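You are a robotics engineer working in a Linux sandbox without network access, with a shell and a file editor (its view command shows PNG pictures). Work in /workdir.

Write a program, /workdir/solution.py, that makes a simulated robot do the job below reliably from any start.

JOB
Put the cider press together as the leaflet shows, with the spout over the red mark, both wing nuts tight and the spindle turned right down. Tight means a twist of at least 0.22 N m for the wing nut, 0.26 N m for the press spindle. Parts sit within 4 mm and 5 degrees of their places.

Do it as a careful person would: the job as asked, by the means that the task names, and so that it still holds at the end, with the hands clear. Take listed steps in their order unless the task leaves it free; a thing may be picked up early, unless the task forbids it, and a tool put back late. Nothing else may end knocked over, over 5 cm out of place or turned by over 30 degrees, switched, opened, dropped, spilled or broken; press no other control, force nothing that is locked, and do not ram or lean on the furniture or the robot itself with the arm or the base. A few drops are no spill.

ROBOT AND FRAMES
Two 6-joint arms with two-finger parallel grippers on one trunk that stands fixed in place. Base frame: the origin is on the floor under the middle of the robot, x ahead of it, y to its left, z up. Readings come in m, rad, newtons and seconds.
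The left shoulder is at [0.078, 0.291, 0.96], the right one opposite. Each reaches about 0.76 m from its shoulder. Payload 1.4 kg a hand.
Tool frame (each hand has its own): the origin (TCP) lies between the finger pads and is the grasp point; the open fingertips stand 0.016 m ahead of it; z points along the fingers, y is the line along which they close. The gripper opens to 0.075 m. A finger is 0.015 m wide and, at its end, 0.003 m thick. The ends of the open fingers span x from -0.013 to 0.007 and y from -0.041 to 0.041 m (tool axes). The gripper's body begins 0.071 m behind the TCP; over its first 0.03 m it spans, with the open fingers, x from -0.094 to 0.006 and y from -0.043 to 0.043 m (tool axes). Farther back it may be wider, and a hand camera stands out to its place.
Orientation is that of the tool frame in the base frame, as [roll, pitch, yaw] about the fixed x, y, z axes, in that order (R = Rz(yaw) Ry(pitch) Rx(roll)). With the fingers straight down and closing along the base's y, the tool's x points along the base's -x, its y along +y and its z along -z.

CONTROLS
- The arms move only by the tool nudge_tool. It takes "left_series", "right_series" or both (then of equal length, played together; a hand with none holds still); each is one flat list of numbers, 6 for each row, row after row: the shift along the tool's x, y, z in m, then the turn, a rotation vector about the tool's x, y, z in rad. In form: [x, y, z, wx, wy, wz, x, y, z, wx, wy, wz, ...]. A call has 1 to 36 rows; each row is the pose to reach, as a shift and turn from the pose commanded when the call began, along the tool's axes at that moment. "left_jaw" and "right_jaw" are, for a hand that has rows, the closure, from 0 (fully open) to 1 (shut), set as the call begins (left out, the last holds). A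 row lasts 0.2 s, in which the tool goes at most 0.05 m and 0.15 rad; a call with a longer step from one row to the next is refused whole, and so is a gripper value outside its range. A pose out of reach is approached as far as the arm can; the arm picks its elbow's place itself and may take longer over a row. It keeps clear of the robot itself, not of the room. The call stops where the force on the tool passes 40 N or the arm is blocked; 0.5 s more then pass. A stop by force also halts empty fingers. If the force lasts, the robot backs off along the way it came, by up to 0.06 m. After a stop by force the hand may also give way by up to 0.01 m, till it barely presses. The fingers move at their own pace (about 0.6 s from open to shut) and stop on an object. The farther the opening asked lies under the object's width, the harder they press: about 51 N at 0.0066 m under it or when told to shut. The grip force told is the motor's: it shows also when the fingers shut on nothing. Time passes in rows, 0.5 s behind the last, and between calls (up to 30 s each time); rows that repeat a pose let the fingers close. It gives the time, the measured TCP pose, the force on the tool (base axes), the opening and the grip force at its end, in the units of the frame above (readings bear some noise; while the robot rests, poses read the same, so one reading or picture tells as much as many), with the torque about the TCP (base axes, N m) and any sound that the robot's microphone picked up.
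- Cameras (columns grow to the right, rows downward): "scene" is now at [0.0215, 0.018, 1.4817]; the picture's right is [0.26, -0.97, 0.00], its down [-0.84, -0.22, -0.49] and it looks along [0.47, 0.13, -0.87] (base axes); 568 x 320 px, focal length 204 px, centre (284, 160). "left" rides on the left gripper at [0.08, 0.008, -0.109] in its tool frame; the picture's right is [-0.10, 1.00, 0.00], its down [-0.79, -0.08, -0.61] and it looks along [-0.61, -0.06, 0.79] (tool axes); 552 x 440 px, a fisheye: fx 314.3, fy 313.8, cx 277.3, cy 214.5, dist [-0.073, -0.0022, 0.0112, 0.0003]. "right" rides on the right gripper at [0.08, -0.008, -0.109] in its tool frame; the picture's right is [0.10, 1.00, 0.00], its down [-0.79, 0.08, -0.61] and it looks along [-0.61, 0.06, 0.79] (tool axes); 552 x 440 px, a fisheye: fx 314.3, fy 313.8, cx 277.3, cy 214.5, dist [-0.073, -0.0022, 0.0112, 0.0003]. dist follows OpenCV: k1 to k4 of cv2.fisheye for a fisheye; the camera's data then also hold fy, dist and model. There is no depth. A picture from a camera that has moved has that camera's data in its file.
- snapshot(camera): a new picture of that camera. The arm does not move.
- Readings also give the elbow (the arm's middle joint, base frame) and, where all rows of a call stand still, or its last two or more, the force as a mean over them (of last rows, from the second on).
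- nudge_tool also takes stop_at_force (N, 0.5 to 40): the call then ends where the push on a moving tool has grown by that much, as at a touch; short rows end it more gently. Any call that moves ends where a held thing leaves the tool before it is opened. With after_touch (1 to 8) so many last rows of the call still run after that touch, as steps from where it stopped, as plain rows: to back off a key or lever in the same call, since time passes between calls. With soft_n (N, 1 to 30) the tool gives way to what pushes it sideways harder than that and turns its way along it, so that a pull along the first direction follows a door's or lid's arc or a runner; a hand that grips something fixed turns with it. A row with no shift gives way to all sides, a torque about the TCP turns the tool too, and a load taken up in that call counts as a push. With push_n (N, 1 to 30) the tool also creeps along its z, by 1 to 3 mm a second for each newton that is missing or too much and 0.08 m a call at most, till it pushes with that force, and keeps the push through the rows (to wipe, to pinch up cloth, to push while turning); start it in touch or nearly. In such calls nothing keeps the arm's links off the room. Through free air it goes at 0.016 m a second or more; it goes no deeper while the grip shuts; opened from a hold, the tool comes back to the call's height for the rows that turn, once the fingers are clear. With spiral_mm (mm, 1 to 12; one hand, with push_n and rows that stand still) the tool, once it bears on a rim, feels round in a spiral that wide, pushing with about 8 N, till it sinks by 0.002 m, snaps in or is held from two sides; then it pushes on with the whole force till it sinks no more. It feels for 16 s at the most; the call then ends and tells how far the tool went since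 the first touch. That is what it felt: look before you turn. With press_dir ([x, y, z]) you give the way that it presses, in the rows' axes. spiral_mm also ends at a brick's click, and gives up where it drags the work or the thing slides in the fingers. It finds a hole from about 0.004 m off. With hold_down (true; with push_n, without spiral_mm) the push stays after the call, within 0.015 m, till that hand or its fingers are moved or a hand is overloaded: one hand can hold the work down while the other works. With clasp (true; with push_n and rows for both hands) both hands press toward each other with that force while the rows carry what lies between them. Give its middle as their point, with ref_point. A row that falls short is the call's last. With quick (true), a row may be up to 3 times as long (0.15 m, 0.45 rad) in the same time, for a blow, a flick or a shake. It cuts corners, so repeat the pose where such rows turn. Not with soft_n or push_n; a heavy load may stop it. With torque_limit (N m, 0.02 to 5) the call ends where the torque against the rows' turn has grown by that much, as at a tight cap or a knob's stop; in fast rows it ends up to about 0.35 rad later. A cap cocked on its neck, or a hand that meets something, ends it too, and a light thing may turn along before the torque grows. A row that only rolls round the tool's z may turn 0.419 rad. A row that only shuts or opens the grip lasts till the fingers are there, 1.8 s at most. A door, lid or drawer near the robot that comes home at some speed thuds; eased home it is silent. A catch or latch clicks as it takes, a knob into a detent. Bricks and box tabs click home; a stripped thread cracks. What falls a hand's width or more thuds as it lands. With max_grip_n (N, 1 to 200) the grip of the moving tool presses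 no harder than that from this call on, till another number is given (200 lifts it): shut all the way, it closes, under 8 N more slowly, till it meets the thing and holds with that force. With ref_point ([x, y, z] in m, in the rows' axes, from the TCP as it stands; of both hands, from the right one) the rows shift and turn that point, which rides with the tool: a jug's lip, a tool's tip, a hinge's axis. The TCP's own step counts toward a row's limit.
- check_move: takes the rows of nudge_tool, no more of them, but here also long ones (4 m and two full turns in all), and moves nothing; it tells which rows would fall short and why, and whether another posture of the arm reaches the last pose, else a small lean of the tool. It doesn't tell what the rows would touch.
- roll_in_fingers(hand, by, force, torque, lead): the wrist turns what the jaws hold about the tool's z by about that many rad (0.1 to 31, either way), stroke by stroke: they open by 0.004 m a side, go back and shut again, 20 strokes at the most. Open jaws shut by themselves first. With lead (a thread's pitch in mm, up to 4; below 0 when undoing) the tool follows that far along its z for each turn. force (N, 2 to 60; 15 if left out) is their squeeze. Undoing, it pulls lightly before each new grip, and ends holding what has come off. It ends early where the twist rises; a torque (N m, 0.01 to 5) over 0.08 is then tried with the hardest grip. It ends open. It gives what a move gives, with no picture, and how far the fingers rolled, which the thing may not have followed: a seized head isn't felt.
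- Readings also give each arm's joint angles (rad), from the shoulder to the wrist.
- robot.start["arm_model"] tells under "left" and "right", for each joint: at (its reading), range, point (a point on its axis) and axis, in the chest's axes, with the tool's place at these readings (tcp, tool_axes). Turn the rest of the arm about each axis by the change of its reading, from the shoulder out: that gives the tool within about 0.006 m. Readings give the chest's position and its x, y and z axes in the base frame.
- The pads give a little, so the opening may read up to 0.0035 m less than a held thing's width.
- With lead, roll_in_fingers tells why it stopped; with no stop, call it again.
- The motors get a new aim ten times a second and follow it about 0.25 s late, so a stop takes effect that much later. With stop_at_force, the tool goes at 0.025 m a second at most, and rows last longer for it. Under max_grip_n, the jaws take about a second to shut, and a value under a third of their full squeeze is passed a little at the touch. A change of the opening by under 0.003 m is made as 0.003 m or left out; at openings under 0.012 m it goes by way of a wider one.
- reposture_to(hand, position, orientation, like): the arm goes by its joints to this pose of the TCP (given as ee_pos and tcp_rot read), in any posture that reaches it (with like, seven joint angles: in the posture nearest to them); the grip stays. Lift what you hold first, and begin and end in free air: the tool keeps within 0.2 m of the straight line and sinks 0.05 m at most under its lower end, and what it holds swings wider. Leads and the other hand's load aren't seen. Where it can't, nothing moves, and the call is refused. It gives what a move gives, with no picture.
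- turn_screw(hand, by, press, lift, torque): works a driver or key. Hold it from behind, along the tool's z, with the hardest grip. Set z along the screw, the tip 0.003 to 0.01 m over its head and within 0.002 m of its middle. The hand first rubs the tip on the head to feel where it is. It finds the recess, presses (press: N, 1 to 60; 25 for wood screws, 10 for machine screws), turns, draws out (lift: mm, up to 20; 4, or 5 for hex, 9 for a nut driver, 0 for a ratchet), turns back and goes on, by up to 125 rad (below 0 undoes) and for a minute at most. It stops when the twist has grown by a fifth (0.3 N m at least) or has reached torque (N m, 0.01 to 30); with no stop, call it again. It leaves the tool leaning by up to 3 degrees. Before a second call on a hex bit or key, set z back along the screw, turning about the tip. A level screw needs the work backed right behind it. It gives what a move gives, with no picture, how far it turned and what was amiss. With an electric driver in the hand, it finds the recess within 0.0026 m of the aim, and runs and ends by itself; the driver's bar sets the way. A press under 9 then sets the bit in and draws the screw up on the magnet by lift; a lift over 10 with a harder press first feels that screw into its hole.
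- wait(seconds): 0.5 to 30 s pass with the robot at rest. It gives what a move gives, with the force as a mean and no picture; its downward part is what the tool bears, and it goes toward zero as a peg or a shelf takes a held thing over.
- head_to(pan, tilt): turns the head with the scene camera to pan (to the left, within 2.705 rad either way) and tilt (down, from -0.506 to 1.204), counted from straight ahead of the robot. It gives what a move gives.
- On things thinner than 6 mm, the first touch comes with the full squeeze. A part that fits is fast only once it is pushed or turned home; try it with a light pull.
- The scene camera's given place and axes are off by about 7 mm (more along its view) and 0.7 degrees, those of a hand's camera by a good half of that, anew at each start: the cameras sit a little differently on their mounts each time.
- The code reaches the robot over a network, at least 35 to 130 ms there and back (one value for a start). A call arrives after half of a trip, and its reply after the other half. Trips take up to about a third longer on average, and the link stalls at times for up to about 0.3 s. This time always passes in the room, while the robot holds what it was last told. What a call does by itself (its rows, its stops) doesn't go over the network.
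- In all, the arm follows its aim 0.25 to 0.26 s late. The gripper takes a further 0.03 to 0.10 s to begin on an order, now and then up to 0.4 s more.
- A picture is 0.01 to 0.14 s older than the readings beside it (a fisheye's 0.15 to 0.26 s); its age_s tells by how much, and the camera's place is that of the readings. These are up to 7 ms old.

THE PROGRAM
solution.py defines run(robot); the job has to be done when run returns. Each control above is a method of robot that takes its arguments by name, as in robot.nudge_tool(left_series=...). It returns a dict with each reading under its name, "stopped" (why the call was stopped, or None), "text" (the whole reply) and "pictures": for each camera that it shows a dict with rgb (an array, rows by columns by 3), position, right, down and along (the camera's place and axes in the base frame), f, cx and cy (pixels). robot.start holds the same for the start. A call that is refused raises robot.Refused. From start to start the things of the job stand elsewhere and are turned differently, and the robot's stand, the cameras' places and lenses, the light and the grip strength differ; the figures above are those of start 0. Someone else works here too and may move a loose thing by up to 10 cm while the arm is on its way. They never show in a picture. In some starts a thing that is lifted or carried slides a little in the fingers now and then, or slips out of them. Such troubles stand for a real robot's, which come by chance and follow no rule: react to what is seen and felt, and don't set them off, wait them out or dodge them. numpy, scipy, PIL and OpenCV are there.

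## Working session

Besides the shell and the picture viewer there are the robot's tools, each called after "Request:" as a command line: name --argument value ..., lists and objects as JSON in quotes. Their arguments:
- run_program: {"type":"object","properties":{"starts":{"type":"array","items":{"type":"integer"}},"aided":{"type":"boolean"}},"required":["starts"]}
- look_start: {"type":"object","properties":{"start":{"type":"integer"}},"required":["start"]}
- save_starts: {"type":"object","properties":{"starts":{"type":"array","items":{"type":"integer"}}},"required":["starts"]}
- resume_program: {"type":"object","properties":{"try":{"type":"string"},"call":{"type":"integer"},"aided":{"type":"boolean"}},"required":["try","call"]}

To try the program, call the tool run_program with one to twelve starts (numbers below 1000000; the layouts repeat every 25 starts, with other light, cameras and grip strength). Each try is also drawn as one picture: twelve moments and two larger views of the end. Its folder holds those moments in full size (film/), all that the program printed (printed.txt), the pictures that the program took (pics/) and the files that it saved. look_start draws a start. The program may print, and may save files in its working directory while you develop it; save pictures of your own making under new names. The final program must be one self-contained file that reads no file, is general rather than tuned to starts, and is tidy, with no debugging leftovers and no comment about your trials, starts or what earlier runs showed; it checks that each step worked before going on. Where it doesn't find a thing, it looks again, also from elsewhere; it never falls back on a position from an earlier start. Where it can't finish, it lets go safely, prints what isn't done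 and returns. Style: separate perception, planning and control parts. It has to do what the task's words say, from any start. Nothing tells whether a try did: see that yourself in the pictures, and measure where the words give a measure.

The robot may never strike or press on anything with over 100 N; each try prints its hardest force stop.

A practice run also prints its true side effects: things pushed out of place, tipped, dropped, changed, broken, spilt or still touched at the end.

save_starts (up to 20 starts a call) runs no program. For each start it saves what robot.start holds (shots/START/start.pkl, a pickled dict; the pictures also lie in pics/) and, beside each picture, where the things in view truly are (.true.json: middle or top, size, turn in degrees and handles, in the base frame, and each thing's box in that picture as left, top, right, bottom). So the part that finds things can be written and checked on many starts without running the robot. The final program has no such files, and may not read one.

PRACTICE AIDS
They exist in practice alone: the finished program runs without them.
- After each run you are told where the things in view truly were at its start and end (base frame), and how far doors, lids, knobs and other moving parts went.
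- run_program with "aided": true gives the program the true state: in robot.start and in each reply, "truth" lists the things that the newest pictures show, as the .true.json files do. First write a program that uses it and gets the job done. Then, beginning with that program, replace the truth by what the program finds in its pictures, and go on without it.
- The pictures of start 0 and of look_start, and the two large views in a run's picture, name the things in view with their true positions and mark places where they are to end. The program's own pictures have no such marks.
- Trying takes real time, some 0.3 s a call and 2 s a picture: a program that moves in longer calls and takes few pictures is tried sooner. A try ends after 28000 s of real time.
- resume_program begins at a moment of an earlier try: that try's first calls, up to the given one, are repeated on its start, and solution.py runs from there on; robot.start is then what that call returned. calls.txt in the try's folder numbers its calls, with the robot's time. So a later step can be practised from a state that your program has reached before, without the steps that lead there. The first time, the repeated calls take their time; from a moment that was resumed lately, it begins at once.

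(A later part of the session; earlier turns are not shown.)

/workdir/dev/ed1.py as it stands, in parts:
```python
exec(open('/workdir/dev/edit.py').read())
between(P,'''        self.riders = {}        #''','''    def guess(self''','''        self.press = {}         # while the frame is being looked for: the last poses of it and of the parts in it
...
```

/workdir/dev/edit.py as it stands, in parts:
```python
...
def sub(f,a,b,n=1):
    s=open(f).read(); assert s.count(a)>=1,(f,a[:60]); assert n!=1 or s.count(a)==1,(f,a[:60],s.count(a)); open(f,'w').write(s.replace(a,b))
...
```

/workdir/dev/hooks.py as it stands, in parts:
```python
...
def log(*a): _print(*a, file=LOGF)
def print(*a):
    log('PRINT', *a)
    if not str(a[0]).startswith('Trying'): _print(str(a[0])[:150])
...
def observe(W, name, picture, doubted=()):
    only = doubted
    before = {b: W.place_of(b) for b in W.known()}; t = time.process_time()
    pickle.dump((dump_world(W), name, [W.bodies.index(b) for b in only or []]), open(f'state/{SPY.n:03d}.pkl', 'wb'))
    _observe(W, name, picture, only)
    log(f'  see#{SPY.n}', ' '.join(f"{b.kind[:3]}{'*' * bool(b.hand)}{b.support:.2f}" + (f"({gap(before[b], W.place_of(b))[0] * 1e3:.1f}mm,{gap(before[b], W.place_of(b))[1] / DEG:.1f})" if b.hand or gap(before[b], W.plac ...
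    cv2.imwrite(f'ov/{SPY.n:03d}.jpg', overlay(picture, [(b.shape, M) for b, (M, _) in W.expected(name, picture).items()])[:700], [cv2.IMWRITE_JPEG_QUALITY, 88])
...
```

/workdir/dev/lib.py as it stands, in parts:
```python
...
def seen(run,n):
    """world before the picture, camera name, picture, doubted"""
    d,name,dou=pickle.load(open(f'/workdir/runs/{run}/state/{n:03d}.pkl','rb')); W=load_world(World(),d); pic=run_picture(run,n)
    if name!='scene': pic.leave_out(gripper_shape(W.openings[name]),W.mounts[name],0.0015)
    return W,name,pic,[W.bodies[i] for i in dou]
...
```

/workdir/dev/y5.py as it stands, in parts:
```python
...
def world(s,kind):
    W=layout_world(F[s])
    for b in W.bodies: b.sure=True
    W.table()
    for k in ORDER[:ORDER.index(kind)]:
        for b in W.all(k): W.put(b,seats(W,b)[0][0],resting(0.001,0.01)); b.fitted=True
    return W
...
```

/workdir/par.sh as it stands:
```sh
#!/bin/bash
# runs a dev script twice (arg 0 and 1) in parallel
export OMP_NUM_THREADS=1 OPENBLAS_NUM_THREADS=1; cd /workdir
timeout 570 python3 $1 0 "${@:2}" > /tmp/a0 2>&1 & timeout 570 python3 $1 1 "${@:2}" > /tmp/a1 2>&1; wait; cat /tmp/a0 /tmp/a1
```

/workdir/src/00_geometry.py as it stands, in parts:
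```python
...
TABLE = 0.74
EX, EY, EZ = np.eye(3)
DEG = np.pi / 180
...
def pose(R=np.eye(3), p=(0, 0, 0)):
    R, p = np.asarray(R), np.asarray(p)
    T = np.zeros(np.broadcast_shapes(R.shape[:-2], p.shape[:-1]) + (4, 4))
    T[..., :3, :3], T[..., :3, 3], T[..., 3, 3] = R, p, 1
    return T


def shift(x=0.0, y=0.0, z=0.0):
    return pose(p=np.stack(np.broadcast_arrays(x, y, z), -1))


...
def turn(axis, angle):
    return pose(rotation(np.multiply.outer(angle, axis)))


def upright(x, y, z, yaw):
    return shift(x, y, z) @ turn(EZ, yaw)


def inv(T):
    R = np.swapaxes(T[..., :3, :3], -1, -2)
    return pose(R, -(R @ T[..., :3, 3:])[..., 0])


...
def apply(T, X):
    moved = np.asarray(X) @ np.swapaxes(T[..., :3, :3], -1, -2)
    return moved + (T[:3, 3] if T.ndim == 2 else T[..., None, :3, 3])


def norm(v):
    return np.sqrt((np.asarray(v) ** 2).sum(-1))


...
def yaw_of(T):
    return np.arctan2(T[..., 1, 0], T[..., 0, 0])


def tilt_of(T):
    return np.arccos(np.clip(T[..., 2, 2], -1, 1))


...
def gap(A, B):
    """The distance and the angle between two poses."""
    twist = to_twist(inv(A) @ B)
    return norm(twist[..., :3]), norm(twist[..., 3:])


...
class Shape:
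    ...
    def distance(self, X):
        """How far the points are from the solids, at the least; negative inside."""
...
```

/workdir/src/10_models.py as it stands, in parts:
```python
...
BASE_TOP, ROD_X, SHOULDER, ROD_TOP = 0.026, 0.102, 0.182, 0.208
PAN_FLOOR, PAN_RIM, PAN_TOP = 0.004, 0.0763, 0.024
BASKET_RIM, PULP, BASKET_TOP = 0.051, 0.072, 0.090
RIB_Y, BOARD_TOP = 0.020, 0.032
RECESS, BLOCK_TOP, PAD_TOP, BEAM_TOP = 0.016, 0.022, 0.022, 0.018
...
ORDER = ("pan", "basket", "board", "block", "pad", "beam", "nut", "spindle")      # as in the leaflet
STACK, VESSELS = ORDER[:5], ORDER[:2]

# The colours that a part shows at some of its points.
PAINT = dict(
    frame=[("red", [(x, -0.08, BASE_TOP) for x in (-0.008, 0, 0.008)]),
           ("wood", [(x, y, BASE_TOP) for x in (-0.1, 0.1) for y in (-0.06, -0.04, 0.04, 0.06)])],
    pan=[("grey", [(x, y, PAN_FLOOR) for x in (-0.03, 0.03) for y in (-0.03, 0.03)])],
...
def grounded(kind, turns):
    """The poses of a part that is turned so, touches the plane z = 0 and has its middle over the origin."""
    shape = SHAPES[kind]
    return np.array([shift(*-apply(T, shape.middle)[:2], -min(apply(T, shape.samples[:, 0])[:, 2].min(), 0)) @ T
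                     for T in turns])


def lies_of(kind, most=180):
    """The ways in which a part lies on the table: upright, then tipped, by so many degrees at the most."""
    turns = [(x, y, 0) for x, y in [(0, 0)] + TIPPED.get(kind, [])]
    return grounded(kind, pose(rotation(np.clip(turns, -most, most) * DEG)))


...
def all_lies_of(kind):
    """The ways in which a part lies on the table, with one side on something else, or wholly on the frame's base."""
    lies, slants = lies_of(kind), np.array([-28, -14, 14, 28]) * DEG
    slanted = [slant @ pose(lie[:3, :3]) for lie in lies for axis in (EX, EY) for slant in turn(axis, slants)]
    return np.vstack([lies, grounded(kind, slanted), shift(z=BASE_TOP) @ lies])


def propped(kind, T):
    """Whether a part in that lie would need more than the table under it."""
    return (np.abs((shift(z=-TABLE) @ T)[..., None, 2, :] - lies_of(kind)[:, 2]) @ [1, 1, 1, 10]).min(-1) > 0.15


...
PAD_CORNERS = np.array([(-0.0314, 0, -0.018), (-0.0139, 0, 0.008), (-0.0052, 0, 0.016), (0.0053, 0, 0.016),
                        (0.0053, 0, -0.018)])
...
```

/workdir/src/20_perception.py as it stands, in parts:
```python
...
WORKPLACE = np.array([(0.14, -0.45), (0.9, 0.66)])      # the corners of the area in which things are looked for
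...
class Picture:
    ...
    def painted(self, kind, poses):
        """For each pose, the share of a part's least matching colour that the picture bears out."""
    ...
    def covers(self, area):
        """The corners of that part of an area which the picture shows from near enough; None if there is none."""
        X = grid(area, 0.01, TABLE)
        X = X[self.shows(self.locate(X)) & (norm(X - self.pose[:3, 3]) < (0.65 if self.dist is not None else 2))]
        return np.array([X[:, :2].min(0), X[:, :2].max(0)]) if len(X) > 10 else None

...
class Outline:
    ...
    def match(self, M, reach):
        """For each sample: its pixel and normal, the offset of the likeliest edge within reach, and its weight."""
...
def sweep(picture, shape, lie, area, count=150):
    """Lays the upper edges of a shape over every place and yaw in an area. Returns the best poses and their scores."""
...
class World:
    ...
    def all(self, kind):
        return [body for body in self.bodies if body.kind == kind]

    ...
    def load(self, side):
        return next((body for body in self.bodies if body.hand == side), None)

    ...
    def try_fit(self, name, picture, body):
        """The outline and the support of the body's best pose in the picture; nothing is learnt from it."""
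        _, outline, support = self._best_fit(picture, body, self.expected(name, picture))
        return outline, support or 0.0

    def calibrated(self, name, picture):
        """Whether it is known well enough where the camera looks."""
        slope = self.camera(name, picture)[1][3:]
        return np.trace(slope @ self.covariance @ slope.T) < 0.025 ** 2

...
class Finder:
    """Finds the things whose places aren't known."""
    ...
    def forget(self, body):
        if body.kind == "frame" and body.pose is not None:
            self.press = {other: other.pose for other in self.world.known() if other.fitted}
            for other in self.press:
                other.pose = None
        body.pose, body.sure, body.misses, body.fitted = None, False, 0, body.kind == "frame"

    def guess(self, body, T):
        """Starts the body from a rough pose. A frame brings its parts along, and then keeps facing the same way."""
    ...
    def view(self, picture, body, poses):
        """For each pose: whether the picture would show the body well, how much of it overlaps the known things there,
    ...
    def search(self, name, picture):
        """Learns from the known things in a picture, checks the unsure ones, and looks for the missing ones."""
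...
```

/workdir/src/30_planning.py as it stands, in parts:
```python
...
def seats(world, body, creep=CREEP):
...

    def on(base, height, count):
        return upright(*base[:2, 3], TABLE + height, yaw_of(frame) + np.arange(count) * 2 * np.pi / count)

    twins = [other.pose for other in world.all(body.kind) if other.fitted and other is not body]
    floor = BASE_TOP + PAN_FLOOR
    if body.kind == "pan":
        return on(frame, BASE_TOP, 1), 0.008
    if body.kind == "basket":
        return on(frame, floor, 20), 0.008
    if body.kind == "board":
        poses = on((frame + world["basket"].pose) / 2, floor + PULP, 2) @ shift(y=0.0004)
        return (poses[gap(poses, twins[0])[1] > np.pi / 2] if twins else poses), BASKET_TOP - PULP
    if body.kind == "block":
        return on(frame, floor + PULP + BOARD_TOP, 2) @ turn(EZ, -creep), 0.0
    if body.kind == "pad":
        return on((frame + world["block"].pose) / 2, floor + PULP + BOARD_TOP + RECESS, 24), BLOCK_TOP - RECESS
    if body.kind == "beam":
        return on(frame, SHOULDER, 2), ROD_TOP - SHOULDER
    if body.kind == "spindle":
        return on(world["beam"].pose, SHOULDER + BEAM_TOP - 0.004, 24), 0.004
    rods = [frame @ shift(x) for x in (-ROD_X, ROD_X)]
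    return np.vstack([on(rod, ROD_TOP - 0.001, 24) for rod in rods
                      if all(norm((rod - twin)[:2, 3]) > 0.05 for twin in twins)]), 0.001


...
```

```bash
cd /workdir && cat src/40_control.py; sed -n 1,150p src/10_models.py
```

```text
# ======================================================================== control

class Hand:
    """One arm with its gripper and camera. Poses are true ones, unless they are called readings or aims."""

    def __init__(self, robot, world, side):
        self.robot, self.world, self.side = robot, world, side
        self.arm = world.arms[side]
        self._read(robot.start)
        self.aim = self.reading
        self.field = Picture(robot.start["pictures"][side])     # later marks what the camera sees past the open fingers
        self.nominal_mount = inv(self.reading) @ self.field.given

    @property
    def tool(self):
        return self.world.tool(self.side)

    @property
    def joints(self):
        return self.world.joints[self.side]

    def _read(self, reply):
        def value(name):
            return np.array(reply[f"{self.side}_{name}"], float)

        self.reply = reply
        self.reading = pose(Rotation.from_euler("xyz", value("tcp_rot")).as_matrix(), value("ee_pos"))
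        self.opening = float(value("gripper_width"))
        self.world.arm_moved(self.side, self.arm.ideal_joints(self.reading)[0], self.opening)

    def readings_for(self, T):
        q, margin = self.arm.joints(T)
        if np.min(margin) < 0:
            raise Trouble(f"a pose is out of the {self.side} arm's reach")
        return self.arm.chain(q)[-1]

    def send(self, aims, opening=None, **options):
        """Runs through the aims, one a row. Returns why the robot stopped, or None."""
        if opening is not None:
            options[f"{self.side}_jaw"] = float(np.clip(1 - opening / OPEN, 0, 1))
        for first in range(0, len(aims), 36):
            part = np.asarray(aims[first:first + 36])
            options[f"{self.side}_series"] = to_twist(inv(self.aim) @ part).ravel().tolist()
            try:
                self._read(self.robot.nudge_tool(**options))
            except self.robot.Refused as refusal:
                raise Trouble(f"a move was refused: {refusal}") from None
            distance, angle = gap(part[-1], self.reading)
            astray = distance > 0.025 or angle > 0.3
            self.aim = self.reading if self.reply["stopped"] or astray else part[-1]
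            load = self.world.load(self.side)
            if load and ("left the tool" in (self.reply["stopped"] or "") or self.opening < load.width - 0.008):
                self.world.put(load, self.world.place_of(load))
                raise Trouble(f"the {load.kind} slipped out of the fingers", load)
            if self.reply["stopped"] or astray:
                return self.reply["stopped"] or "the arm fell short"
        return None

    def paced(self, aims, speed, rests=1):
        """Picks rows from closely spaced aims: at most that many m a row, with a gentle start and end."""
        aims = np.concatenate([self.aim[None], aims])
        distance, angle = gap(aims[:-1], aims[1:])
        progress = np.r_[0, np.cumsum(np.maximum(distance / speed, angle / min(4 * speed, 0.12)))]
        count = int(np.ceil(progress[-1])) + (progress[-1] > 0.4) or 1
        steps = np.minimum(np.minimum(np.arange(count), np.arange(count)[::-1]) + 1, 2)
        rows = []
        for at in np.cumsum(steps) / steps.sum() * progress[-1]:
            i = min(np.searchsorted(progress, at, "right"), len(aims) - 1)
            share = (at - progress[i - 1]) / (progress[i] - progress[i - 1] + 1e-12)
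            rows.append(between(aims[i - 1], aims[i], min(1, share)))
        return rows + [aims[-1]] * rests

    def travel(self, path, speed=0.04, opening=None):
        """Goes through closely spaced joint angles in free air. If it meets something, it goes some way back."""
        aims = self.arm.chain(path)[-1]
        stopped = self.send(self.paced(aims, speed), opening)
        if stopped:
            reached = (np.abs(path - self.joints) @ self.arm.LEVERS).argmin()
            self.send(self.paced(aims[reached::-1][:40], 0.01))
            raise Trouble(f"the {self.side} arm was stopped on its way: {stopped}")
        self.trim()

    def trim(self):
        """In free air, what the reading is off the aim is partly sag or drift; this takes it into account."""
        self.aim = between(self.aim, self.reading, 0.6)

    def follow(self, poses, speed, **options):
        """Goes through closely spaced poses. Returns why the robot stopped, or None."""
        return self.send(self.paced(self.readings_for(poses), speed), **options)

    def slide(self, T, speed=0.01, **options):
        """Goes straight to a pose. Returns why the robot stopped, or None."""
        aims = between(self.aim, self.readings_for(T), np.linspace(0, 1, 11)[1:])
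        return self.send(self.paced(aims, speed), **options)

    def glide(self, T, speed=0.015, tolerance=np.inf, about=(0, 0, 0)):
        """Goes straight to a pose through free air, and corrects until a point of the tool is near enough."""
        for _ in range(3):
            stopped = self.slide(T, speed)
            miss = norm(apply(self.tool, about) - apply(T, about))
            if stopped or min(miss, gap(self.tool, T)[0]) > tolerance + 0.005:
                raise Trouble(f"the {self.side} hand met something")
            self.trim()
            if miss < tolerance:
                break

    def grip(self, opening):
        self.send([self.aim], opening)

    def ease_shut(self):
        """Closes slowly before it squeezes, so that a thing which lies askew isn't flung round."""
        for force in (5, 200):
            self.send([self.aim], 0, max_grip_n=force)

    def relax(self):
        """Stops pressing on what the held thing touches, so that the hand doesn't jump when it opens."""
        self.send([self.reading] * 2)

    def back_off(self, way):
        """Goes by that shift, or by as much of it as is within reach."""
        for share in (1, 0.6, 0.3):
            T = pose(p=share * way) @ self.tool
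            if self.arm.joints(T)[1] > 0.01:
                self.slide(T, 0.012)
                return self.trim()

    def look(self):
        picture = Picture(self.robot.snapshot(camera=self.side)["pictures"][self.side])
        self.reading = picture.given @ inv(self.nominal_mount)
        self.world.arm_moved(self.side, self.arm.ideal_joints(self.reading)[0], self.opening)
        return picture

    def learn_mount(self, pictures):
        mount = self.world.mounts[self.side] = find_mount(self.side, self.nominal_mount, [self.field] + pictures)
        self.field.leave_out(gripper_shape(OPEN), mount, 0.0015)
        self.field.usable = cv2.erode(self.field.usable.astype(np.uint8), np.ones((35, 35))) > 0


# ======================================================================== models
# Each part has its origin in the middle of its underside, with z up.

BASE_TOP, ROD_X, SHOULDER, ROD_TOP = 0.026, 0.102, 0.182, 0.208
PAN_FLOOR, PAN_RIM, PAN_TOP = 0.004, 0.0763, 0.024
BASKET_RIM, PULP, BASKET_TOP = 0.051, 0.072, 0.090
RIB_Y, BOARD_TOP = 0.020, 0.032
RECESS, BLOCK_TOP, PAD_TOP, BEAM_TOP = 0.016, 0.022, 0.022, 0.018
HUB_FOOT, BAR_Z, SPINDLE_TOP = 0.058, 0.071, 0.082


def frame_shape():
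    """The rods stand on the x axis; the red mark is at the -y edge."""
    S = Shape(0.004)
    S.box(0.25, 0.1756, 0, BASE_TOP - 0.0008)
    S.spacing = 0.002
    for s in (-1, 1):
        at = shift(s * ROD_X)
        S.prism([(0.0122 * np.cos(a), 0.0122 * np.sin(a)) for a in np.arange(6) * np.pi / 3], BASE_TOP, 0.030, at)
        S.cylinder(0.0068, 0.030, SHOULDER, at, ends=(False, True))
        S.cylinder(0.004, SHOULDER, ROD_TOP - 0.0014, at, ends=(False, True))
        for t in (-1, 1):
            S.cylinder(0.0042, BASE_TOP, BASE_TOP + 0.0045, shift(s * 0.0592, t * 0.0592), ends=(False, True))
        S.line((s * 0.016, -0.0878, BASE_TOP), (s * 0.016, -0.0726, BASE_TOP), EZ)
    S.line((-0.016, -0.0726, BASE_TOP), (0.016, -0.0726, BASE_TOP), EZ)
    return S


def pan_shape():
    """The spout points along -y."""
    S = Shape(0.005)
    S.cylinder(0.0778, 0, PAN_TOP, bore=0.0747)
    S.cylinder(0.0747, 0, PAN_FLOOR, ends=(False, False), outline=False)
    S.circle(0.0747, PAN_FLOOR, 0, -1)
    S.spacing = 0.0015
    for a in np.pi / 4 + np.arange(4) * np.pi / 2:
        S.box(0.0072, 0.008, PAN_FLOOR, 0.0112, turn(EZ, a) @ shift(0.0614))
    S.cylinder(0.0063, 0.078, 0.110, shift(z=0.0085) @ turn(EX, np.pi / 2), ends=(False, True))
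    S.telltale = (0, -0.097, 0.0085)
    return S


def basket_shape():
    S = Shape(0.004)
    S.cylinder(0.0545, 0, BASKET_TOP - 0.0004, bore=0.0473)
    S.cylinder(0.0473, 0, PULP, ends=(False, False), outline=False)
    S.circle(0.0473, PULP - 0.002, 0, -1)
    for z0, z1 in ((0.0127, 0.0217), (0.059, 0.068)):
        S.cylinder(0.0561, z0, z1, bore=0.0545)
    return S


def board_shape():
    """The origin is the middle of the whole round; the board lies on the +y side of it."""
    S = Shape(0.002)
    radius, gap, top = 0.0452, 0.0012, 0.0137
    a0 = np.arcsin(gap / radius)
    x = radius * np.cos(a0)
    S.prism([(radius * np.cos(a), radius * np.sin(a)) for a in np.linspace(a0, np.pi - a0, 13)], 0, top, edges=False)
    for z, s in ((0, -1), (top, 1)):
        S.circle(radius, z, s, 1, span=(a0, np.pi - a0))
        S.line((-x, gap, z), (x, gap, z), s * EZ, -EY)
        S.line((s * x, gap, 0), (s * x, gap, top), s * EX, -EY)
    S.box(0.0557, 0.0116, top, BOARD_TOP - 0.0003, shift(0, RIB_Y))
    return S


def block_shape():
    S = Shape(0.002)
    S.box(0.0438, 0.0718, 0, BLOCK_TOP - 0.0003)
    S.circle(0.0163, BLOCK_TOP - 0.0003)
    return S


def pad_shape():
    S = Shape(0.0015)
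    S.cylinder(0.0148, 0.0022, 0.0197)
    S.circle(0.0129, PAD_TOP)
    return S


def beam_shape():
    S = Shape(0.004)
    S.box(0.24, 0.0317, 0, BEAM_TOP - 0.0003)
    S.spacing = 0.0015
    for x, radius in ((-ROD_X, 0.0045), (ROD_X, 0.0045), (0, 0.0117), (0, 0.0072)):
        S.circle(radius, BEAM_TOP - 0.0003, at=shift(x))
    S.telltale = (0, 0, BEAM_TOP)
    return S


def nut_shape():
    """The wings lie along x."""
    S = Shape(0.001)
    S.cylinder(0.0089, 0, 0.0098)
    S.circle(0.0041, 0.0098)
    S.circle(0.0041, 0, -1)
    wing = [(0.0062, 0.002), (0.0089, 0.002), (0.0199, 0.0112), (0.0199, 0.0198), (0.012, 0.0198), (0.0062, 0.0098)]
    for s in (-1, 1):
        S.prism([(s * x, z) for x, z in wing], -0.0025, 0.0025, turn(EX, np.pi / 2))
    return S


def spindle_shape():
    """The origin is the tip; the bar lies along x."""
    S = Shape(0.0015)
    S.cylinder(0.0067, 0.001, HUB_FOOT, ends=(True, False))
    S.spacing = 0.001
    S.cylinder(0.0128, HUB_FOOT, SPINDLE_TOP - 0.0018)
    S.circle(0.0108, SPINDLE_TOP)
    S.spacing = 0.0015
    for s in (-1, 1):
        S.cylinder(0.0045, 0.013, 0.038, shift(z=BAR_Z) @ turn(EY, s * np.pi / 2), ends=(False, True))
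    return S


def rest_shape():
    S = Shape(0.003)
    S.box(0.09, 0.06, 0, 0.0338)
    S.circle(0.0074, 0.0338)
    return S


def leaflet_shape():
    """The origin is the middle of the sheet's foot; the sheet leans back along +y."""
    S = Shape(0.008)
    corners = np.array([(-0.21, 0, 0.002), (0.21, 0, 0.002), (0.21, 0.154, 0.265), (-0.21, 0.154, 0.265)])
    for a, b in zip(corners, np.roll(corners, 1, 0)):
        S.line(a, b, unit(np.array([0, -0.265, 0.154])))
    S.hull(np.vstack([corners, [(-0.21, 0.193, 0), (0.21, 0.193, 0)]]), edges=False)
    return S


def platform_shape():
    """The plate that carries the robot's arms, with their feet and the mast, in the base frame."""
    S = Shape(0.008)
    front, side, top = 0.166, 0.445, 0.845
    S.box(0.4, 2 * side, TABLE, top, shift(front - 0.2), edges=False)
    S.cylinder(0.05, top, 1.35, shift(-0.03), ends=(False, False), outline=False)
    S.line((front, -side, top), (front, side, top), EZ)
    S.spacing, S.halo = 0.002, 0.007
    for s in (-1, 1):
        S.line((0.11, s * side, top), (front, s * side, top), EZ)
        S.cylinder(0.065, top, 1.05, shift(0.06, s * 0.3), ends=(False, False), outline=False)
    return S


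SHAPES = {kind: make().finish() for kind, make in dict(
```

```bash
cd /workdir && python3 - <<'E'
import glob,re
for f in sorted(glob.glob('runs/0[2-4]*/log.txt')):
    run=f.split('/')[1]
    if int(run[:3])<26: continue
    L=open(f).read().split('\n')
    for i,l in enumerate(L):
        if l.startswith('PRINT Trying') and ('slipped' in l):
            prev=[m for m in L[max(0,i-12):i] if m.startswith('#')]
            ctx=[m.split()[1] for m in L[max(0,i-40):i] if m.startswith('> ') or m.startswith('!! ')]
            n=0
            for m in L[i+1:]:
                if m.startswith('> search'): n+=1
                if m.startswith('> survey') or m.startswith('!! survey'): break
            print(run,l[24:31],prev[-1].split('F')[0].replace('  ','')[:50],ctx[-2:],n,m[:10])
E
ls runs | cut -c1-3 | sort | uniq -c | tail -16
```

```text
027_start136 pad sli #230 511s r n24 [92.8329.1 -252.9] [-41.7 1.2 -51. ['keep_at', 'transfer'] 2 > survey d
027_start144 pad sli #265 489s l n20 [ 222.5220.5 -237.8] [10.6 -1.9 20 ['keep_at', 'transfer'] 2 > survey d
029_start157 block s #171 341s l n17 [-103. 248. -88.7] [ 6.3 -0.24.1] ['keep_at', 'transfer'] 2 > survey d
030_start161 pad sli #319 592s l n6 [-20.6-0.9 -22.1] [0.1 0.2 0.1] ['keep_at', 'transfer'] 2 > survey d
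030_start161 spindle #869 1687s r n21 [74.3-76.5 -245.3] [ 18.581.4 -26 ['haul', 'transfer'] 24 !! survey:
030_start172 basket  #76 159s l n15 [58.5 -194.4-56.9] [ 4.5 -0.7 10.8] ['keep_at', 'transfer'] 24 !! survey:
030_start173 pan sli #42 110s l n30 [ 168.6 -278.4-73.5] [ -2.2-1.3 -26 ['survey', 'transfer'] 3 > survey d
030_start173 basket  #113 240s l n6 [-11.4-0.2 -27.6] [ 0.1 -0.-0.4] ['haul', 'transfer'] 2 > survey d
031_start197 pan sli #47 139s l n32 [-275.6-31.5 11.4] [ 1.50.3 13.3] ['survey', 'transfer'] 2 > survey d
034_start202 board s #160 315s r n23 [-17.2 176.5 6.8] [ 32.1-1.6 112.4 ['straighten', 'transfer'] 2 > survey d
034_start207 spindle #683 1323s l n36 [ 114.9118.8 -279.4] [-32.566.487 ['survey', 'transfer'] 5 > survey d
034_start207 spindle #727 1418s l n27 [14.1272.-285.4] [-12.156.9 115.6 ['let_go', 'transfer'] 24 !! survey:
034_start211 spindle #842 1611s l n6 [-15. -0.2 -25.2] [-0.40.10.4] ['haul', 'transfer'] 2 > survey d
034_start217 spindle #868 1607s l n6 [-11.7-3.-26.1] [-0.4 -0.30.2] ['let_go', 'transfer'] 2 > survey d
034_start219 board s #160 300s l n6 [ -4.8 2.6 -28.7] [ 0.1 -0.1 -0.2] ['let_go', 'transfer'] 2 > survey d
034_start219 beam sl #291 503s l n6 [-18.5 1.1 -23.6] [-0.1 -0.20.4] ['haul', 'transfer'] 2 > survey d
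036_start221 block s #190 304s r n24 [54.6447.2 -183.5] [-2.-0.2 -3.4] ['straighten', 'transfer'] 2 > survey d
036_start221 nut sli #585 1028s r n6 [-20.8-1.5 -21.1] [0.4 0.0.1] ['let_go', 'transfer'] 2 > survey d
036_start221 spindle #971 1920s l n21 [-263.2 -134.9-68.2] [-7.3 75.54. ['haul', 'transfer'] 3 > survey d
036_start234 beam sl #252 423s l n6 [ -4.3 1.4 -28.7] [-0.1 -0.-0.2] ['straighten', 'transfer'] 2 > survey d
036_start236 board s #187 363s r n11 [ 85.3 180.-16.5] [ 4.40.1 34.8] ['straighten', 'transfer'] 2 > survey d
038_start266 basket  #125 240s l n22 [ 132.6 -227.9 -123.5] [ 5.9 -2.1  ['keep_at', 'transfer'] 2 > survey d
038_start266 spindle #752 1430s l n21 [-118.3217.3 -138.9] [ 1.2 -0.5 - ['let_go', 'transfer'] 2 > survey d
041_start288 board s #157 301s r n29 [-229.8 -265.5-72.9] [ 16.4-0.8 13 ['straighten', 'transfer'] 2 > survey d
041_start289 basket  #66 142s l n6 [ -4.9 0.5 -29.6] [-0.20.7 -0.3] ['keep_at', 'transfer'] 2 > survey d
041_start289 basket  #83 180s l n16 [214.6 5.4 -59.9] [12.13.6 30.2] ['survey', 'transfer'] 24 !! survey:
041_start293 pan sli #32 77s l n6 [-11.4-0.1 -27.8] [ 0.-0.2 -0.1] ['survey', 'transfer'] 3 > survey d
041_start293 pan sli #49 116s l n6 [ -2.5-0.5 -30. ] [-0.20.10. ] ['survey', 'transfer'] 2 > survey d
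041_start294 spindle #682 1371s l n6 [ 10.7-1.-26.6] [-0. 0.10.1] ['straighten', 'transfer'] 2 > survey d
      1 026
     10 027
      1 028
     10 029
     10 030
     10 031
      1 032
      1 033
     10 034
      1 035
     10 036
     10 037
     10 038
     10 039
     10 040
     10 041
```

```bash
cd /workdir && cat dev/a23.py; sed -n 30,60p dev/lib.py; cat dev/truth.py; ls runs/041_start289/pics | head -8; ls dev | tr '\n' ' '
```

```text
"""wide doubt on recorded inspect pictures and on let_go pictures"""
exec(open('/workdir/dev/lib.py').read())
import re
rng=np.random.default_rng(0)
for d in sorted(glob.glob('/workdir/runs/03[468]_start*'))[int(sys.argv[1])::2]:
    run=os.path.basename(d)
    for l in open(d+'/log.txt'):
        m=re.match(r'  see#(\d+)',l)
        if m: n=int(m[1])
        if l.startswith('> inspect'):
            W,name,pic,dou=seen(run,n); top=W.uppermost()
            if not top: continue
            W.observe(name,pic,dou); ref={W.bodies.index(b):(inv(W['frame'].pose)@b.pose,b.support) for b in top}; out=[]
            for off in (0,1):
                W,name,pic,dou=seen(run,n); b=W.uppermost()[-1]; a=rng.uniform(0,7)
                b.pose=b.pose@upright(off*0.009*np.cos(a),off*0.009*np.sin(a),0,off*0.15*(b.kind not in('basket','pad')))
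                t=time.time()
                for p in W.uppermost(): W.doubt(name,pic,p,resting(0.005,0.15))
                W.observe(name,pic,[W['frame']])
                out.append(' '.join(f"{gap(T,inv(W['frame'].pose)@W.bodies[i].pose)[0]*1e3:.1f}mm {s or 0:.2f}>{W.bodies[i].support or 0:.2f}" for i,(T,s) in ref.items()))
            print(run[:3],run[-3:],n,b.kind,' | '.join(out),f'{time.time()-t:.0f}s')
def layout_world(f):
    W=World()
    for t in pickle.load(open(f,'rb')):
        n,T=true_pose(t); b=[b for b in W.all(n) if b.pose is None][0]; W.put(b,T,resting(0.001,0.01))
    for s,a in W.arms.items():
        T=shift(0.22,0.5*a.sign,1.06)@turn(EZ,0.9*a.sign)@turn(EY,np.pi-0.2); W.arm_moved(s,a.ideal_joints(T)[0],OPEN)
    return W
def load_world(W, d):
    for s, a in W.arms.items(): a.faults = d['faults'][s]
    W.mounts, W.joints, W.openings, W.head_fault, W.covariance = d['mounts'], d['joints'], d['openings'], d['head'], np.pad(d['cov'], (0, len(W.covariance) - len(d['cov'])))
    for b, v in zip(W.bodies, d['bodies']): vars(b).update(v)
    return W
def state(run,n):
    return load_world(World(),pickle.load(open(f'/workdir/runs/{run}/state/{n:03d}.pkl' if isinstance(n,int) else f'/workdir/runs/{run}/state/{n}.pkl','rb'))[0])
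def run_picture(run,n):
    """the picture of the snapshot with my call number n"""
    calls=[int(l.split()[0]) for l in open(f'/workdir/runs/{run}/calls.txt') if 'snapshot' in l]
    f=sorted((f for f in glob.glob(f'/workdir/runs/{run}/pics/*.json') if 'true' not in f),key=lambda f:int(os.path.basename(f).split('_')[0]))[-len(calls):][calls.index(n)]
    d=json.load(open(f)); d['rgb']=cv2.imread(f[:-5]+'.png')[:,:,::-1]
    return Picture(d)
def top_view(W,title='',s=650):
    im=np.full((int(0.85*s),int(1.15*s),3),255,np.uint8)
    def px(X): return np.stack([(0.65-X[...,1])*s,(0.9-X[...,0])*s],-1)
    for b in W.known():
        for p in px(apply(W.place_of(b),b.shape.samples[:,0])): cv2.circle(im,(int(p[0]),int(p[1])),0,(0,0,200) if b.kind=='spindle' else (0,0,0))
    for a in W.arms.values():
        c=px(a.base).astype(int); cv2.circle(im,tuple(c),4,(200,0,0),-1)
        for r in (0.4,0.6): cv2.circle(im,tuple(c),int(r*s),(220,200,200),1)
    cv2.line(im,(0,int(0.74*s)),(2000,int(0.74*s)),(0,150,0)); cv2.putText(im,title,(5,20),0,0.7,(0,0,255),2)
    return im
def truth_files(): return {int(f.split('start')[1].split('/')[0])%25:f for f in sorted(glob.glob('/workdir/runs/*/truth.pkl'))}
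NAMES={'press frame':'frame','juice pan':'pan','basket of apple pulp':'basket','half-round board':'board','press block':'block','thrust pad':'pad','cross beam':'beam','wing nut':'nut','press spindle':'spindle','spindle rest':'rest','leaflet':'leaflet'}
def true_pose(t):
    n=NAMES[t['name']]; T=upright(*t['centre'],np.radians(t['yaw']))@shift(z=-t['size'][2]/2)
    if n=='pan': T=T@shift(0,0.016)
    if n=='board': T=T@shift(0,-0.023)
    if n=='leaflet': T=T@shift(0,-0.0965)
    return n,T
def true_pose(t):
    n=NAMES[t['name']]; T=upright(*t['centre'],np.radians(t['yaw']))@shift(z=-t['size'][2]/2)
    if n=='pan': T=T@shift(0,0.016)
    if n=='board': T=T@shift(0,-0.023)
    if n=='leaflet': T=T@shift(0,-0.0965)
    if n=='spindle' and t['tilt']>30: T=upright(*t['centre'],np.radians(t['yaw']))@turn(EX,np.radians(t['tilt'])*SPINDLE_SIGN)@shift(z=-0.041)
    return n,T
SPINDLE_SIGN=1
000_left.json
000_left.png
000_right.json
000_right.png
000_scene.json
000_scene.png
003_left.json
003_left.png
a1.py a13.py a14.py a15.py a16.py a17.py a18.py a19.py a2.py a20.py a21.py a22.py a23.py b1.pkl b1.py b2.pkl b2.py ba.py c1.py c2.py cam0.py d0.py d1.py d2.py d3.py d4.py d5.py d6.py d7.py d8.py e.sh ed1.py edit.py ex1.py ex10.py ex11.py ex12.py ex13.py ex14.py ex15.py ex16.py ex2.py ex3.py ex4.py ex5.py ex6.py ex7.py ex8.py ex9.py ex_base.py f1.py f2.py f3.py fake.py fing.pkl full.py g1.py geo.py hooks.py kin.py l.sh l1.py l2.py lib.py m1.py nudgy.py o.py p1.py p10.py p11.py p2.py p3.py p4.py p5.py p6.py p7.py p8.py p9.py parts.py pl.py q.py r1.py r2.py raw.py routes0.pkl routes1.pkl s1.pkl s1.py s2.py s20.py s21.py seed.py t1.py t10.py t11.py t12.py t13.py t2.py t3.py t4.py t5.py t5b.py t6.py t7.py t8.py t9.py track.py truth.py u1.py u2.py u3.py u4.py u5.py u6.py u7.py u8.py v1.py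 v2.py v3.py v4.py v5.py v6.py w.sh w1.py w2.py w3.py w4.py w5.py w6.py w7.py y1.py y2.py y3.py y4.py y5.py y6.py y7.py y8.py 
```

```bash
cd /workdir && cat dev/edit.py; grep -n "def seen" -A8 dev/lib.py; python3 - <<'E'
exec(open('dev/edit.py').read())
sub(M,'''STACK, VESSELS = ORDER[:5], ORDER[:2]
''','''STACK, VESSELS = ORDER[:5], ORDER[:2]

# The height over the table at which a part is laid into the press.
SEATED = dict(zip(STACK, np.cumsum([BASE_TOP, PAN_FLOOR, PULP, BOARD_TOP, RECESS])),
              beam=SHOULDER, nut=ROD_TOP - 0.001, spindle=SHOULDER + BEAM_TOP - 0.004)
''')
sub(M,'''    """The ways in which a part lies on the table, with one side on something else, or wholly on the frame's base."""
    lies, slants = lies_of(kind), np.array([-28, -14, 14, 28]) * DEG
    slanted = [slant @ pose(lie[:3, :3]) for lie in lies for axis in (EX, EY) for slant in turn(axis, slants)]
    return np.vstack([lies, grounded(kind, slanted), shift(z=BASE_TOP) @ lies])
''','''    """The ways in which a part lies, also with one side raised: on the table, the frame's base or about its seat."""
    lies, slants = lies_of(kind), np.array([-28, -14, 14, 28]) * DEG
    turns = [slant @ pose(lie[:3, :3]) for lie in lies for axis in (EX, EY) for slant in turn(axis, slants)]
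    slanted, seat = grounded(kind, turns), shift(z=SEATED[kind])
    return np.vstack([lies, slanted, shift(z=BASE_TOP) @ lies, seat @ lies, seat @ slanted[:8]])
''')
sub(L,'''    def on(base, height, count):
        return upright(*base[:2, 3], TABLE + height, yaw_of(frame) + np.arange(count) * 2 * np.pi / count)

    twins = [other.pose for other in world.all(body.kind) if other.fitted and other is not body]
    floor = BASE_TOP + PAN_FLOOR
    if body.kind == "pan":
        return on(frame, BASE_TOP, 1), 0.008
    if body.kind == "basket":
        return on(frame, floor, 20), 0.008
    if body.kind == "board":
        poses = on((frame + world["basket"].pose) / 2, floor + PULP, 2) @ shift(y=0.0004)
        return (poses[gap(poses, twins[0])[1] > np.pi / 2] if twins else poses), BASKET_TOP - PULP
    if body.kind == "block":
        return on(frame, floor + PULP + BOARD_TOP, 2) @ turn(EZ, -creep), 0.0
    if body.kind == "pad":
        return on((frame + world["block"].pose) / 2, floor + PULP + BOARD_TOP + RECESS, 24), BLOCK_TOP - RECESS
    if body.kind == "beam":
        return on(frame, SHOULDER, 2), ROD_TOP - SHOULDER
    if body.kind == "spindle":
        return on(world["beam"].pose, SHOULDER + BEAM_TOP - 0.004, 24), 0.004
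    rods = [frame @ shift(x) for x in (-ROD_X, ROD_X)]
    return np.vstack([on(rod, ROD_TOP - 0.001, 24) for rod in rods
                      if all(norm((rod - twin)[:2, 3]) > 0.05 for twin in twins)]), 0.001
''','''    def on(base, count):
        return upright(*base[:2, 3], TABLE + SEATED[body.kind], yaw_of(frame) + np.arange(count) * 2 * np.pi / count)

    twins = [other.pose for other in world.all(body.kind) if other.fitted and other is not body]
    if body.kind == "pan":
        return on(frame, 1), 0.008
    if body.kind == "basket":
        return on(frame, 20), 0.008
    if body.kind == "board":
        poses = on((frame + world["basket"].pose) / 2, 2) @ shift(y=0.0004)
        return (poses[gap(poses, twins[0])[1] > np.pi / 2] if twins else poses), BASKET_TOP - PULP
    if body.kind == "block":
        return on(frame, 2) @ turn(EZ, -creep), 0.0
    if body.kind == "pad":
        return on((frame + world["block"].pose) / 2, 24), BLOCK_TOP - RECESS
    if body.kind == "beam":
        return on(frame, 2), ROD_TOP - SHOULDER
    if body.kind == "spindle":
        return on(world["beam"].pose, 24), 0.004
    rods = [frame @ shift(x) for x in (-ROD_X, ROD_X)]
    return np.vstack([on(rod, 24) for rod in rods if all(norm((rod - twin)[:2, 3]) > 0.05 for twin in twins)]), 0.001
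''')
E
cat > dev/a24.py <<'E'
"""a24.py par run kind n... : is the part found, in any lie, in these pictures?"""
exec(open('/workdir/dev/lib.py').read())
run,kind=sys.argv[2:4]
for n in [int(a) for a in sys.argv[4:]][int(sys.argv[1])::2]:
    W,name,pic,dou=seen(run,n); b=[b for b in W.all(kind) if b.pose is None or b.fitted][-1]; F=Finder(W); F.forget(b); b.lies=all_lies_of(kind); t=time.time()
    F.search(name,pic)
    T=None if b.pose is None else inv(W['frame'].pose)@b.pose
    print(n,'none' if T is None else f"{(apply(T,b.shape.middle)*1e3).round(1)} yaw {yaw_of(T)/DEG:.0f} tilt {tilt_of(T)/DEG:.1f} s {b.support:.2f}",f'{time.time()-t:.0f}s',flush=True)
E
./par.sh dev/a24.py 041_start289 basket 88 90 92 94 96 99 101 103 105 107 109 111 113 116 118 120
```

```text
import re
def sub(f,a,b,n=1):
    s=open(f).read(); assert s.count(a)>=1,(f,a[:60]); assert n!=1 or s.count(a)==1,(f,a[:60],s.count(a)); open(f,'w').write(s.replace(a,b))
def between(f,a,b,new):
    s=open(f).read(); i=s.index(a); j=s.index(b,i) if b else len(s); open(f,'w').write(s[:i]+new+s[j:])
G,M,P,L,C,J=['/workdir/src/'+n for n in ('00_geometry.py','10_models.py','20_perception.py','30_planning.py','40_control.py','50_job.py')]
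61:def seen(run,n):
62-    """world before the picture, camera name, picture, doubted"""
63-    d,name,dou=pickle.load(open(f'/workdir/runs/{run}/state/{n:03d}.pkl','rb')); W=load_world(World(),d); pic=run_picture(run,n)
64-    if name!='scene': pic.leave_out(gripper_shape(W.openings[name]),W.mounts[name],0.0015)
65-    return W,name,pic,[W.bodies[i] for i in dou]
66-def looks(run): return sorted(int(os.path.basename(f)[:-4]) for f in glob.glob(f'/workdir/runs/{run}/state/[0-9]*.pkl'))
88 none 11s
92 none 10s
96 [-5.  16.5 85.3] yaw 26 tilt 11.0 s 0.59 9s
101 none 12s
105 [-4.6 16.1 85.4] yaw 121 tilt 11.0 s 0.66 11s
Traceback (most recent call last):
  File "/workdir/dev/a24.py", line 5, in <module>
    W,name,pic,dou=seen(run,n); b=[b for b in W.all(kind) if b.pose is None or b.fitted][-1]; F=Finder(W); F.forget(b); b.lies=all_lies_of(kind); t=time.time()
                                  ~~~~~~~~~~~~~~~~~~~~~~~~~~~~~~~~~~~~~~~~~~~~~~~~~~~~~~^^^^
IndexError: list index out of range
90 none 11s
94 none 11s
99 none 9s
103 [-4.9 16.8 85.5] yaw 31 tilt 11.5 s 0.57 11s
Traceback (most recent call last):
  File "/workdir/dev/a24.py", line 5, in <module>
    W,name,pic,dou=seen(run,n); b=[b for b in W.all(kind) if b.pose is None or b.fitted][-1]; F=Finder(W); F.forget(b); b.lies=all_lies_of(kind); t=time.time()
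                                  ~~~~~~~~~~~~~~~~~~~~~~~~~~~~~~~~~~~~~~~~~~~~~~~~~~~~~~^^^^
IndexError: list index out of range
```

```bash
cd /workdir && sed -i 's/\[b for b in W.all(kind) if b.pose is None or b.fitted\]\[-1\]/[b for b in W.all(kind) if not b.sure or b.fitted][-1]/' dev/a24.py && cat > dev/a25.py <<'E'
exec(open('/workdir/dev/lib.py').read())
run='041_start289'
W,name,pic,dou=seen(run,105); b=W['basket']; F=Finder(W); F.forget(b); b.lies=all_lies_of('basket'); F.search(name,pic); REL=inv(W['frame'].pose)@b.pose
for n in [88,90,92,94,99,101][int(sys.argv[1])::2]:
    W,name,pic,dou=seen(run,n); body=W['basket']; F=Finder(W); F.forget(body); body.lies=all_lies_of('basket'); W.observe(name,pic); area=pic.covers(WORKPLACE)
    T=W['frame'].pose@REL
    print(n,'calibrated',W.calibrated(name,pic),'view',F.view(pic,body,T[None]),'paint',pic.painted('basket',T[None]))
    F.guess(body,T); print('   fit',W.try_fit(name,pic,body)[1]); F.forget(body)
    poses, scores = map(np.concatenate, zip(*(sweep(pic, body.shape, lie, area) for lie in body.lies)))
    o=np.argsort(-scores)[:1500]; poses,scores=poses[o],scores[o]
    ok=pic.painted('basket',poses)>0.45; good,ov,touch=F.view(pic,body,poses); aloft=propped('basket',poses)
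    d=norm(apply(poses,body.shape.middle)[:,0]-apply(T,body.shape.middle)); k=0
    for i in range(len(poses)):
        if ok[i] and (i<12 or good[i]) and k<22:
            k+=1; F.guess(body,poses[i]); s=W.try_fit(name,pic,body)[1]; F.forget(body)
            print(f'   {i}:{scores[i]:.2f} d{d[i]*1e3:.0f} z{(poses[i][2,3]-TABLE)*1e3:.0f} t{tilt_of(poses[i])/DEG:.0f} {"G"*int(good[i])}{"T"*int(touch[i])} s{s:.2f}',end=';')
    print()
E
./par.sh dev/a25.py
```

```text
88 calibrated True view (array([ True]), array([0.998]), array([ True])) paint [0.85]
   fit 0.5399275872646138
   0:0.88 d14 z43 t14 GT s0.48;   1:0.86 d14 z43 t14 GT s0.49;   2:0.85 d14 z43 t14 GT s0.47;   3:0.85 d24 z56 t28 GT s0.40;   4:0.85 d32 z26 t28 T s0.41;   5:0.85 d14 z43 t14 GT s0.47;   6:0.83 d36 z13 t14 T s0.44;   7:0.83 d31 z13 t14 T s0.38;   8:0.83 d32 z13 t14 T s0.41;   9:0.83 d27 z56 t28 GT s0.38;   10:0.83 d29 z26 t28 T s0.45;   11:0.83 d34 z13 t14 T s0.30;   13:0.82 d27 z56 t28 GT s0.40;   17:0.81 d27 z56 t28 GT s0.41;   19:0.76 d19 z26 t0 GT s0.35;   20:0.76 d14 z30 t0 GT s0.43;   21:0.72 d69 z82 t90 GT s0.23;   24:0.71 d80 z90 t118 GT s0.24;   28:0.70 d70 z86 t90 GT s0.25;   48:0.62 d52 z90 t118 GT s0.22;   49:0.62 d190 z48 t62 GT s0.20;   52:0.61 d124 z90 t118 GT s0.21;
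92 calibrated True view (array([ True]), array([0.991]), array([ True])) paint [1.]
   fit 0.5283813974445907
   0:0.87 d7 z43 t14 GT s0.52;   1:0.86 d24 z26 t28 T s0.39;   2:0.84 d32 z13 t14 T s0.39;   3:0.84 d7 z43 t14 GT s0.51;   4:0.83 d6 z43 t14 GT s0.47;   5:0.83 d5 z43 t14 GT s0.49;   6:0.83 d24 z26 t28 T s0.39;   7:0.83 d32 z13 t14 T s0.39;   8:0.83 d32 z13 t14 T s0.38;   9:0.83 d25 z56 t28 GT s0.42;   10:0.82 d32 z13 t14 T s0.40;   11:0.81 d26 z26 t28 T s0.37;   15:0.80 d38 z56 t28 GT s0.33;   16:0.79 d39 z56 t28 GT s0.32;   17:0.78 d39 z56 t28 GT s0.33;   18:0.76 d65 z56 t28 GT s0.30;   21:0.76 d75 z56 t28 GT s0.27;   22:0.75 d16 z26 t0 GT s0.36;   24:0.75 d86 z82 t90 GT s0.20;   26:0.75 d85 z86 t90 GT s0.23;   31:0.75 d112 z90 t118 GT s0.23;   32:0.75 d20 z30 t0 GT s0.38;
99 calibrated True view (array([ True]), array([0.855]), array([ True])) paint [1.]
   fit 0.5346662023576809
   0:0.92 d34 z26 t28 T s0.45;   1:0.92 d34 z26 t28 T s0.45;   2:0.92 d34 z26 t28 T s0.43;   3:0.92 d34 z26 t28 T s0.43;   4:0.91 d10 z56 t28 GT s0.34;   5:0.91 d10 z56 t28 GT s0.34;   6:0.90 d10 z56 t28 GT s0.40;   7:0.90 d10 z56 t28 GT s0.39;   8:0.87 d17 z43 t14 GT s0.41;   9:0.87 d18 z43 t14 GT s0.43;   10:0.87 d33 z43 t14 GT s0.33;   11:0.86 d16 z43 t14 GT s0.41;   12:0.85 d28 z26 t0 GT s0.33;   13:0.84 d28 z30 t0 GT s0.35;   19:0.83 d57 z90 t118 GT s0.37;   22:0.81 d82 z56 t28 GT s0.30;   24:0.80 d42 z82 t90 GT s0.28;   26:0.80 d45 z86 t90 GT s0.25;   37:0.78 d83 z82 t90 GT s0.27;   38:0.78 d81 z86 t90 GT s0.28;   48:0.77 d46 z90 t118 GT s0.26;   53:0.74 d113 z56 t28 GT s0.23;
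90 calibrated True view (array([False]), array([0.744]), array([ True])) paint [0.7]
   fit 0.49805993192259457
   0:0.75 d73 z56 t90 T s0.21;   1:0.75 d72 z56 t90 T s0.22;   2:0.75 d72 z56 t90 T s0.20;   3:0.75 d72 z56 t90 T s0.20;   4:0.74 d81 z26 t28 T s0.27;   5:0.74 d84 z13 t14 T s0.29;   6:0.74 d73 z56 t90 T s0.20;   7:0.73 d114 z86 t90 GT s0.20;   8:0.73 d86 z13 t14 T s0.28;   9:0.73 d64 z43 t14 GT s0.27;   10:0.73 d86 z13 t14 T s0.27;   11:0.73 d86 z26 t28 T s0.27;   12:0.72 d106 z82 t90 GT s0.21;   14:0.71 d65 z43 t14 GT s0.24;   17:0.71 d64 z43 t14 GT s0.26;   18:0.70 d91 z48 t62 GT s0.18;   21:0.70 d61 z90 t118 GT s0.25;   24:0.70 d85 z56 t28 GT s0.28;   26:0.70 d51 z90 t118 GT s0.22;   29:0.69 d64 z43 t14 GT s0.26;   30:0.69 d102 z90 t118 GT s0.19;   31:0.68 d80 z43 t14 GT s0.41;
94 calibrated True view (array([False]), array([0.827]), array([ True])) paint [0.4]
   fit 0.5645593304628416
   0:0.77 d447 z56 t90 GT s0.23;   1:0.76 d439 z56 t90 GT s0.25;   2:0.75 d67 z26 t28 T s0.28;   3:0.75 d447 z56 t90 GT s0.21;   5:0.75 d447 z56 t90 T s0.26;   6:0.75 d73 z56 t28 GT s0.27;   7:0.74 d57 z43 t14 T s0.28;   8:0.74 d56 z86 t90 GT s0.24;   9:0.74 d96 z26 t28 T s0.28;   11:0.73 d97 z43 t14 GT s0.24;   12:0.73 d52 z86 t90 GT s0.19;   14:0.73 d52 z82 t90 GT s0.17;   19:0.72 d77 z56 t28 GT s0.28;   23:0.72 d105 z90 t118 GT s0.22;   24:0.72 d57 z82 t90 GT s0.22;   26:0.72 d129 z82 t90 GT s0.20;   32:0.71 d90 z56 t28 GT s0.26;   33:0.71 d93 z56 t28 GT s0.26;   34:0.71 d98 z43 t14 GT s0.23;   42:0.71 d50 z90 t118 GT s0.28;   47:0.71 d64 z86 t90 GT s0.18;   51:0.70 d74 z43 t14 GT s0.27;
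101 calibrated True view (array([ True]), array([1.]), array([ True])) paint [1.]
   fit 0.5307243381997292
   0:0.92 d27 z26 t28 T s0.40;   1:0.91 d24 z26 t28 T s0.30;   2:0.91 d27 z26 t28 T s0.43;   3:0.91 d24 z26 t28 T s0.34;   4:0.88 d34 z13 t14 T s0.41;   5:0.88 d27 z43 t14 GT s0.51;   6:0.88 d34 z13 t14 T s0.39;   7:0.88 d13 z43 t14 GT s0.51;   8:0.88 d34 z13 t14 T s0.40;   9:0.88 d34 z13 t14 T s0.41;   10:0.87 d13 z43 t14 GT s0.51;   11:0.87 d28 z26 t0 GT s0.39;   12:0.86 d13 z56 t28 GT s0.30;   13:0.86 d25 z30 t0 GT s0.38;   14:0.86 d12 z43 t14 GT s0.32;   16:0.84 d14 z56 t28 GT s0.39;   17:0.83 d13 z56 t28 GT s0.27;   18:0.83 d12 z56 t28 GT s0.33;   21:0.78 d57 z90 t118 GT s0.24;   26:0.75 d63 z82 t90 GT s0.32;   31:0.74 d65 z86 t90 GT s0.30;   44:0.66 d56 z26 t0 GT s0.19;
```

```bash
cd /workdir && cat > dev/a26.py <<'E'
"""how much of the pads lies on the held part, at the first look after the lift"""
exec(open('/workdir/dev/lib.py').read())
import re
def bite(b):
    g=np.mgrid[-0.031:0.0053:0.001,0:1,-0.018:0.016:0.001].reshape(3,-1).T
    eq=ConvexHull(PAD_CORNERS[:,::2]).equations; g=g[(g[:,::2]@eq[:,:2].T+eq[:,2]).max(1)<0]
    return int((b.shape.distance(apply(inv(b.pose),g))<0.001).sum())
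for d in sorted(glob.glob('/workdir/runs/03[0-8]_start*')+glob.glob('/workdir/runs/041_start*'))[int(sys.argv[1])::2]:
    run=os.path.basename(d)
    if not os.path.exists(d+'/log.txt'): continue
    L=open(d+'/log.txt').read().split('\n')
    for i,l in enumerate(L):
        m=re.match(r'  see#(\d+).* (\w+)\*([\d.]+)\(([\d.]+)mm,([\d.]+)\)',l)
        if m and (float(m[4])>5 or float(m[5])>8):
            W,name,pic,dou=seen(run,int(m[1])); b=W.load(name); b0=bite(b); W.observe(name,pic,dou)
            nxt=next((k for k in L[i:] if k.startswith('> let_go') or k.startswith('PRINT') or k.startswith('> twist')),'')
            print(run[:3],run[-3:],m[1],m[2],m[3],m[4],m[5],'bite',b0,'>',bite(b),nxt[:50],flush=True)
E
./par.sh dev/a26.py 2>&1 | sort | cut -c1-120
```

```text
                   ~~~~^^^^^^^^^^^^^^^
                   ~~~~^^^^^^^^^^^^^^^
    W,name,pic,dou=seen(run,int(m[1])); b=W.load(name); b0=bite(b); W.observe(name,pic,dou)
    W,name,pic,dou=seen(run,int(m[1])); b=W.load(name); b0=bite(b); W.observe(name,pic,dou)
  File "/workdir/dev/a26.py", line 15, in <module>
  File "/workdir/dev/a26.py", line 15, in <module>
  File "<string>", line 47, in run_picture
  File "<string>", line 47, in run_picture
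  File "<string>", line 63, in seen
  File "<string>", line 63, in seen
IndexError: list index out of range
IndexError: list index out of range
Traceback (most recent call last):
Traceback (most recent call last):
```

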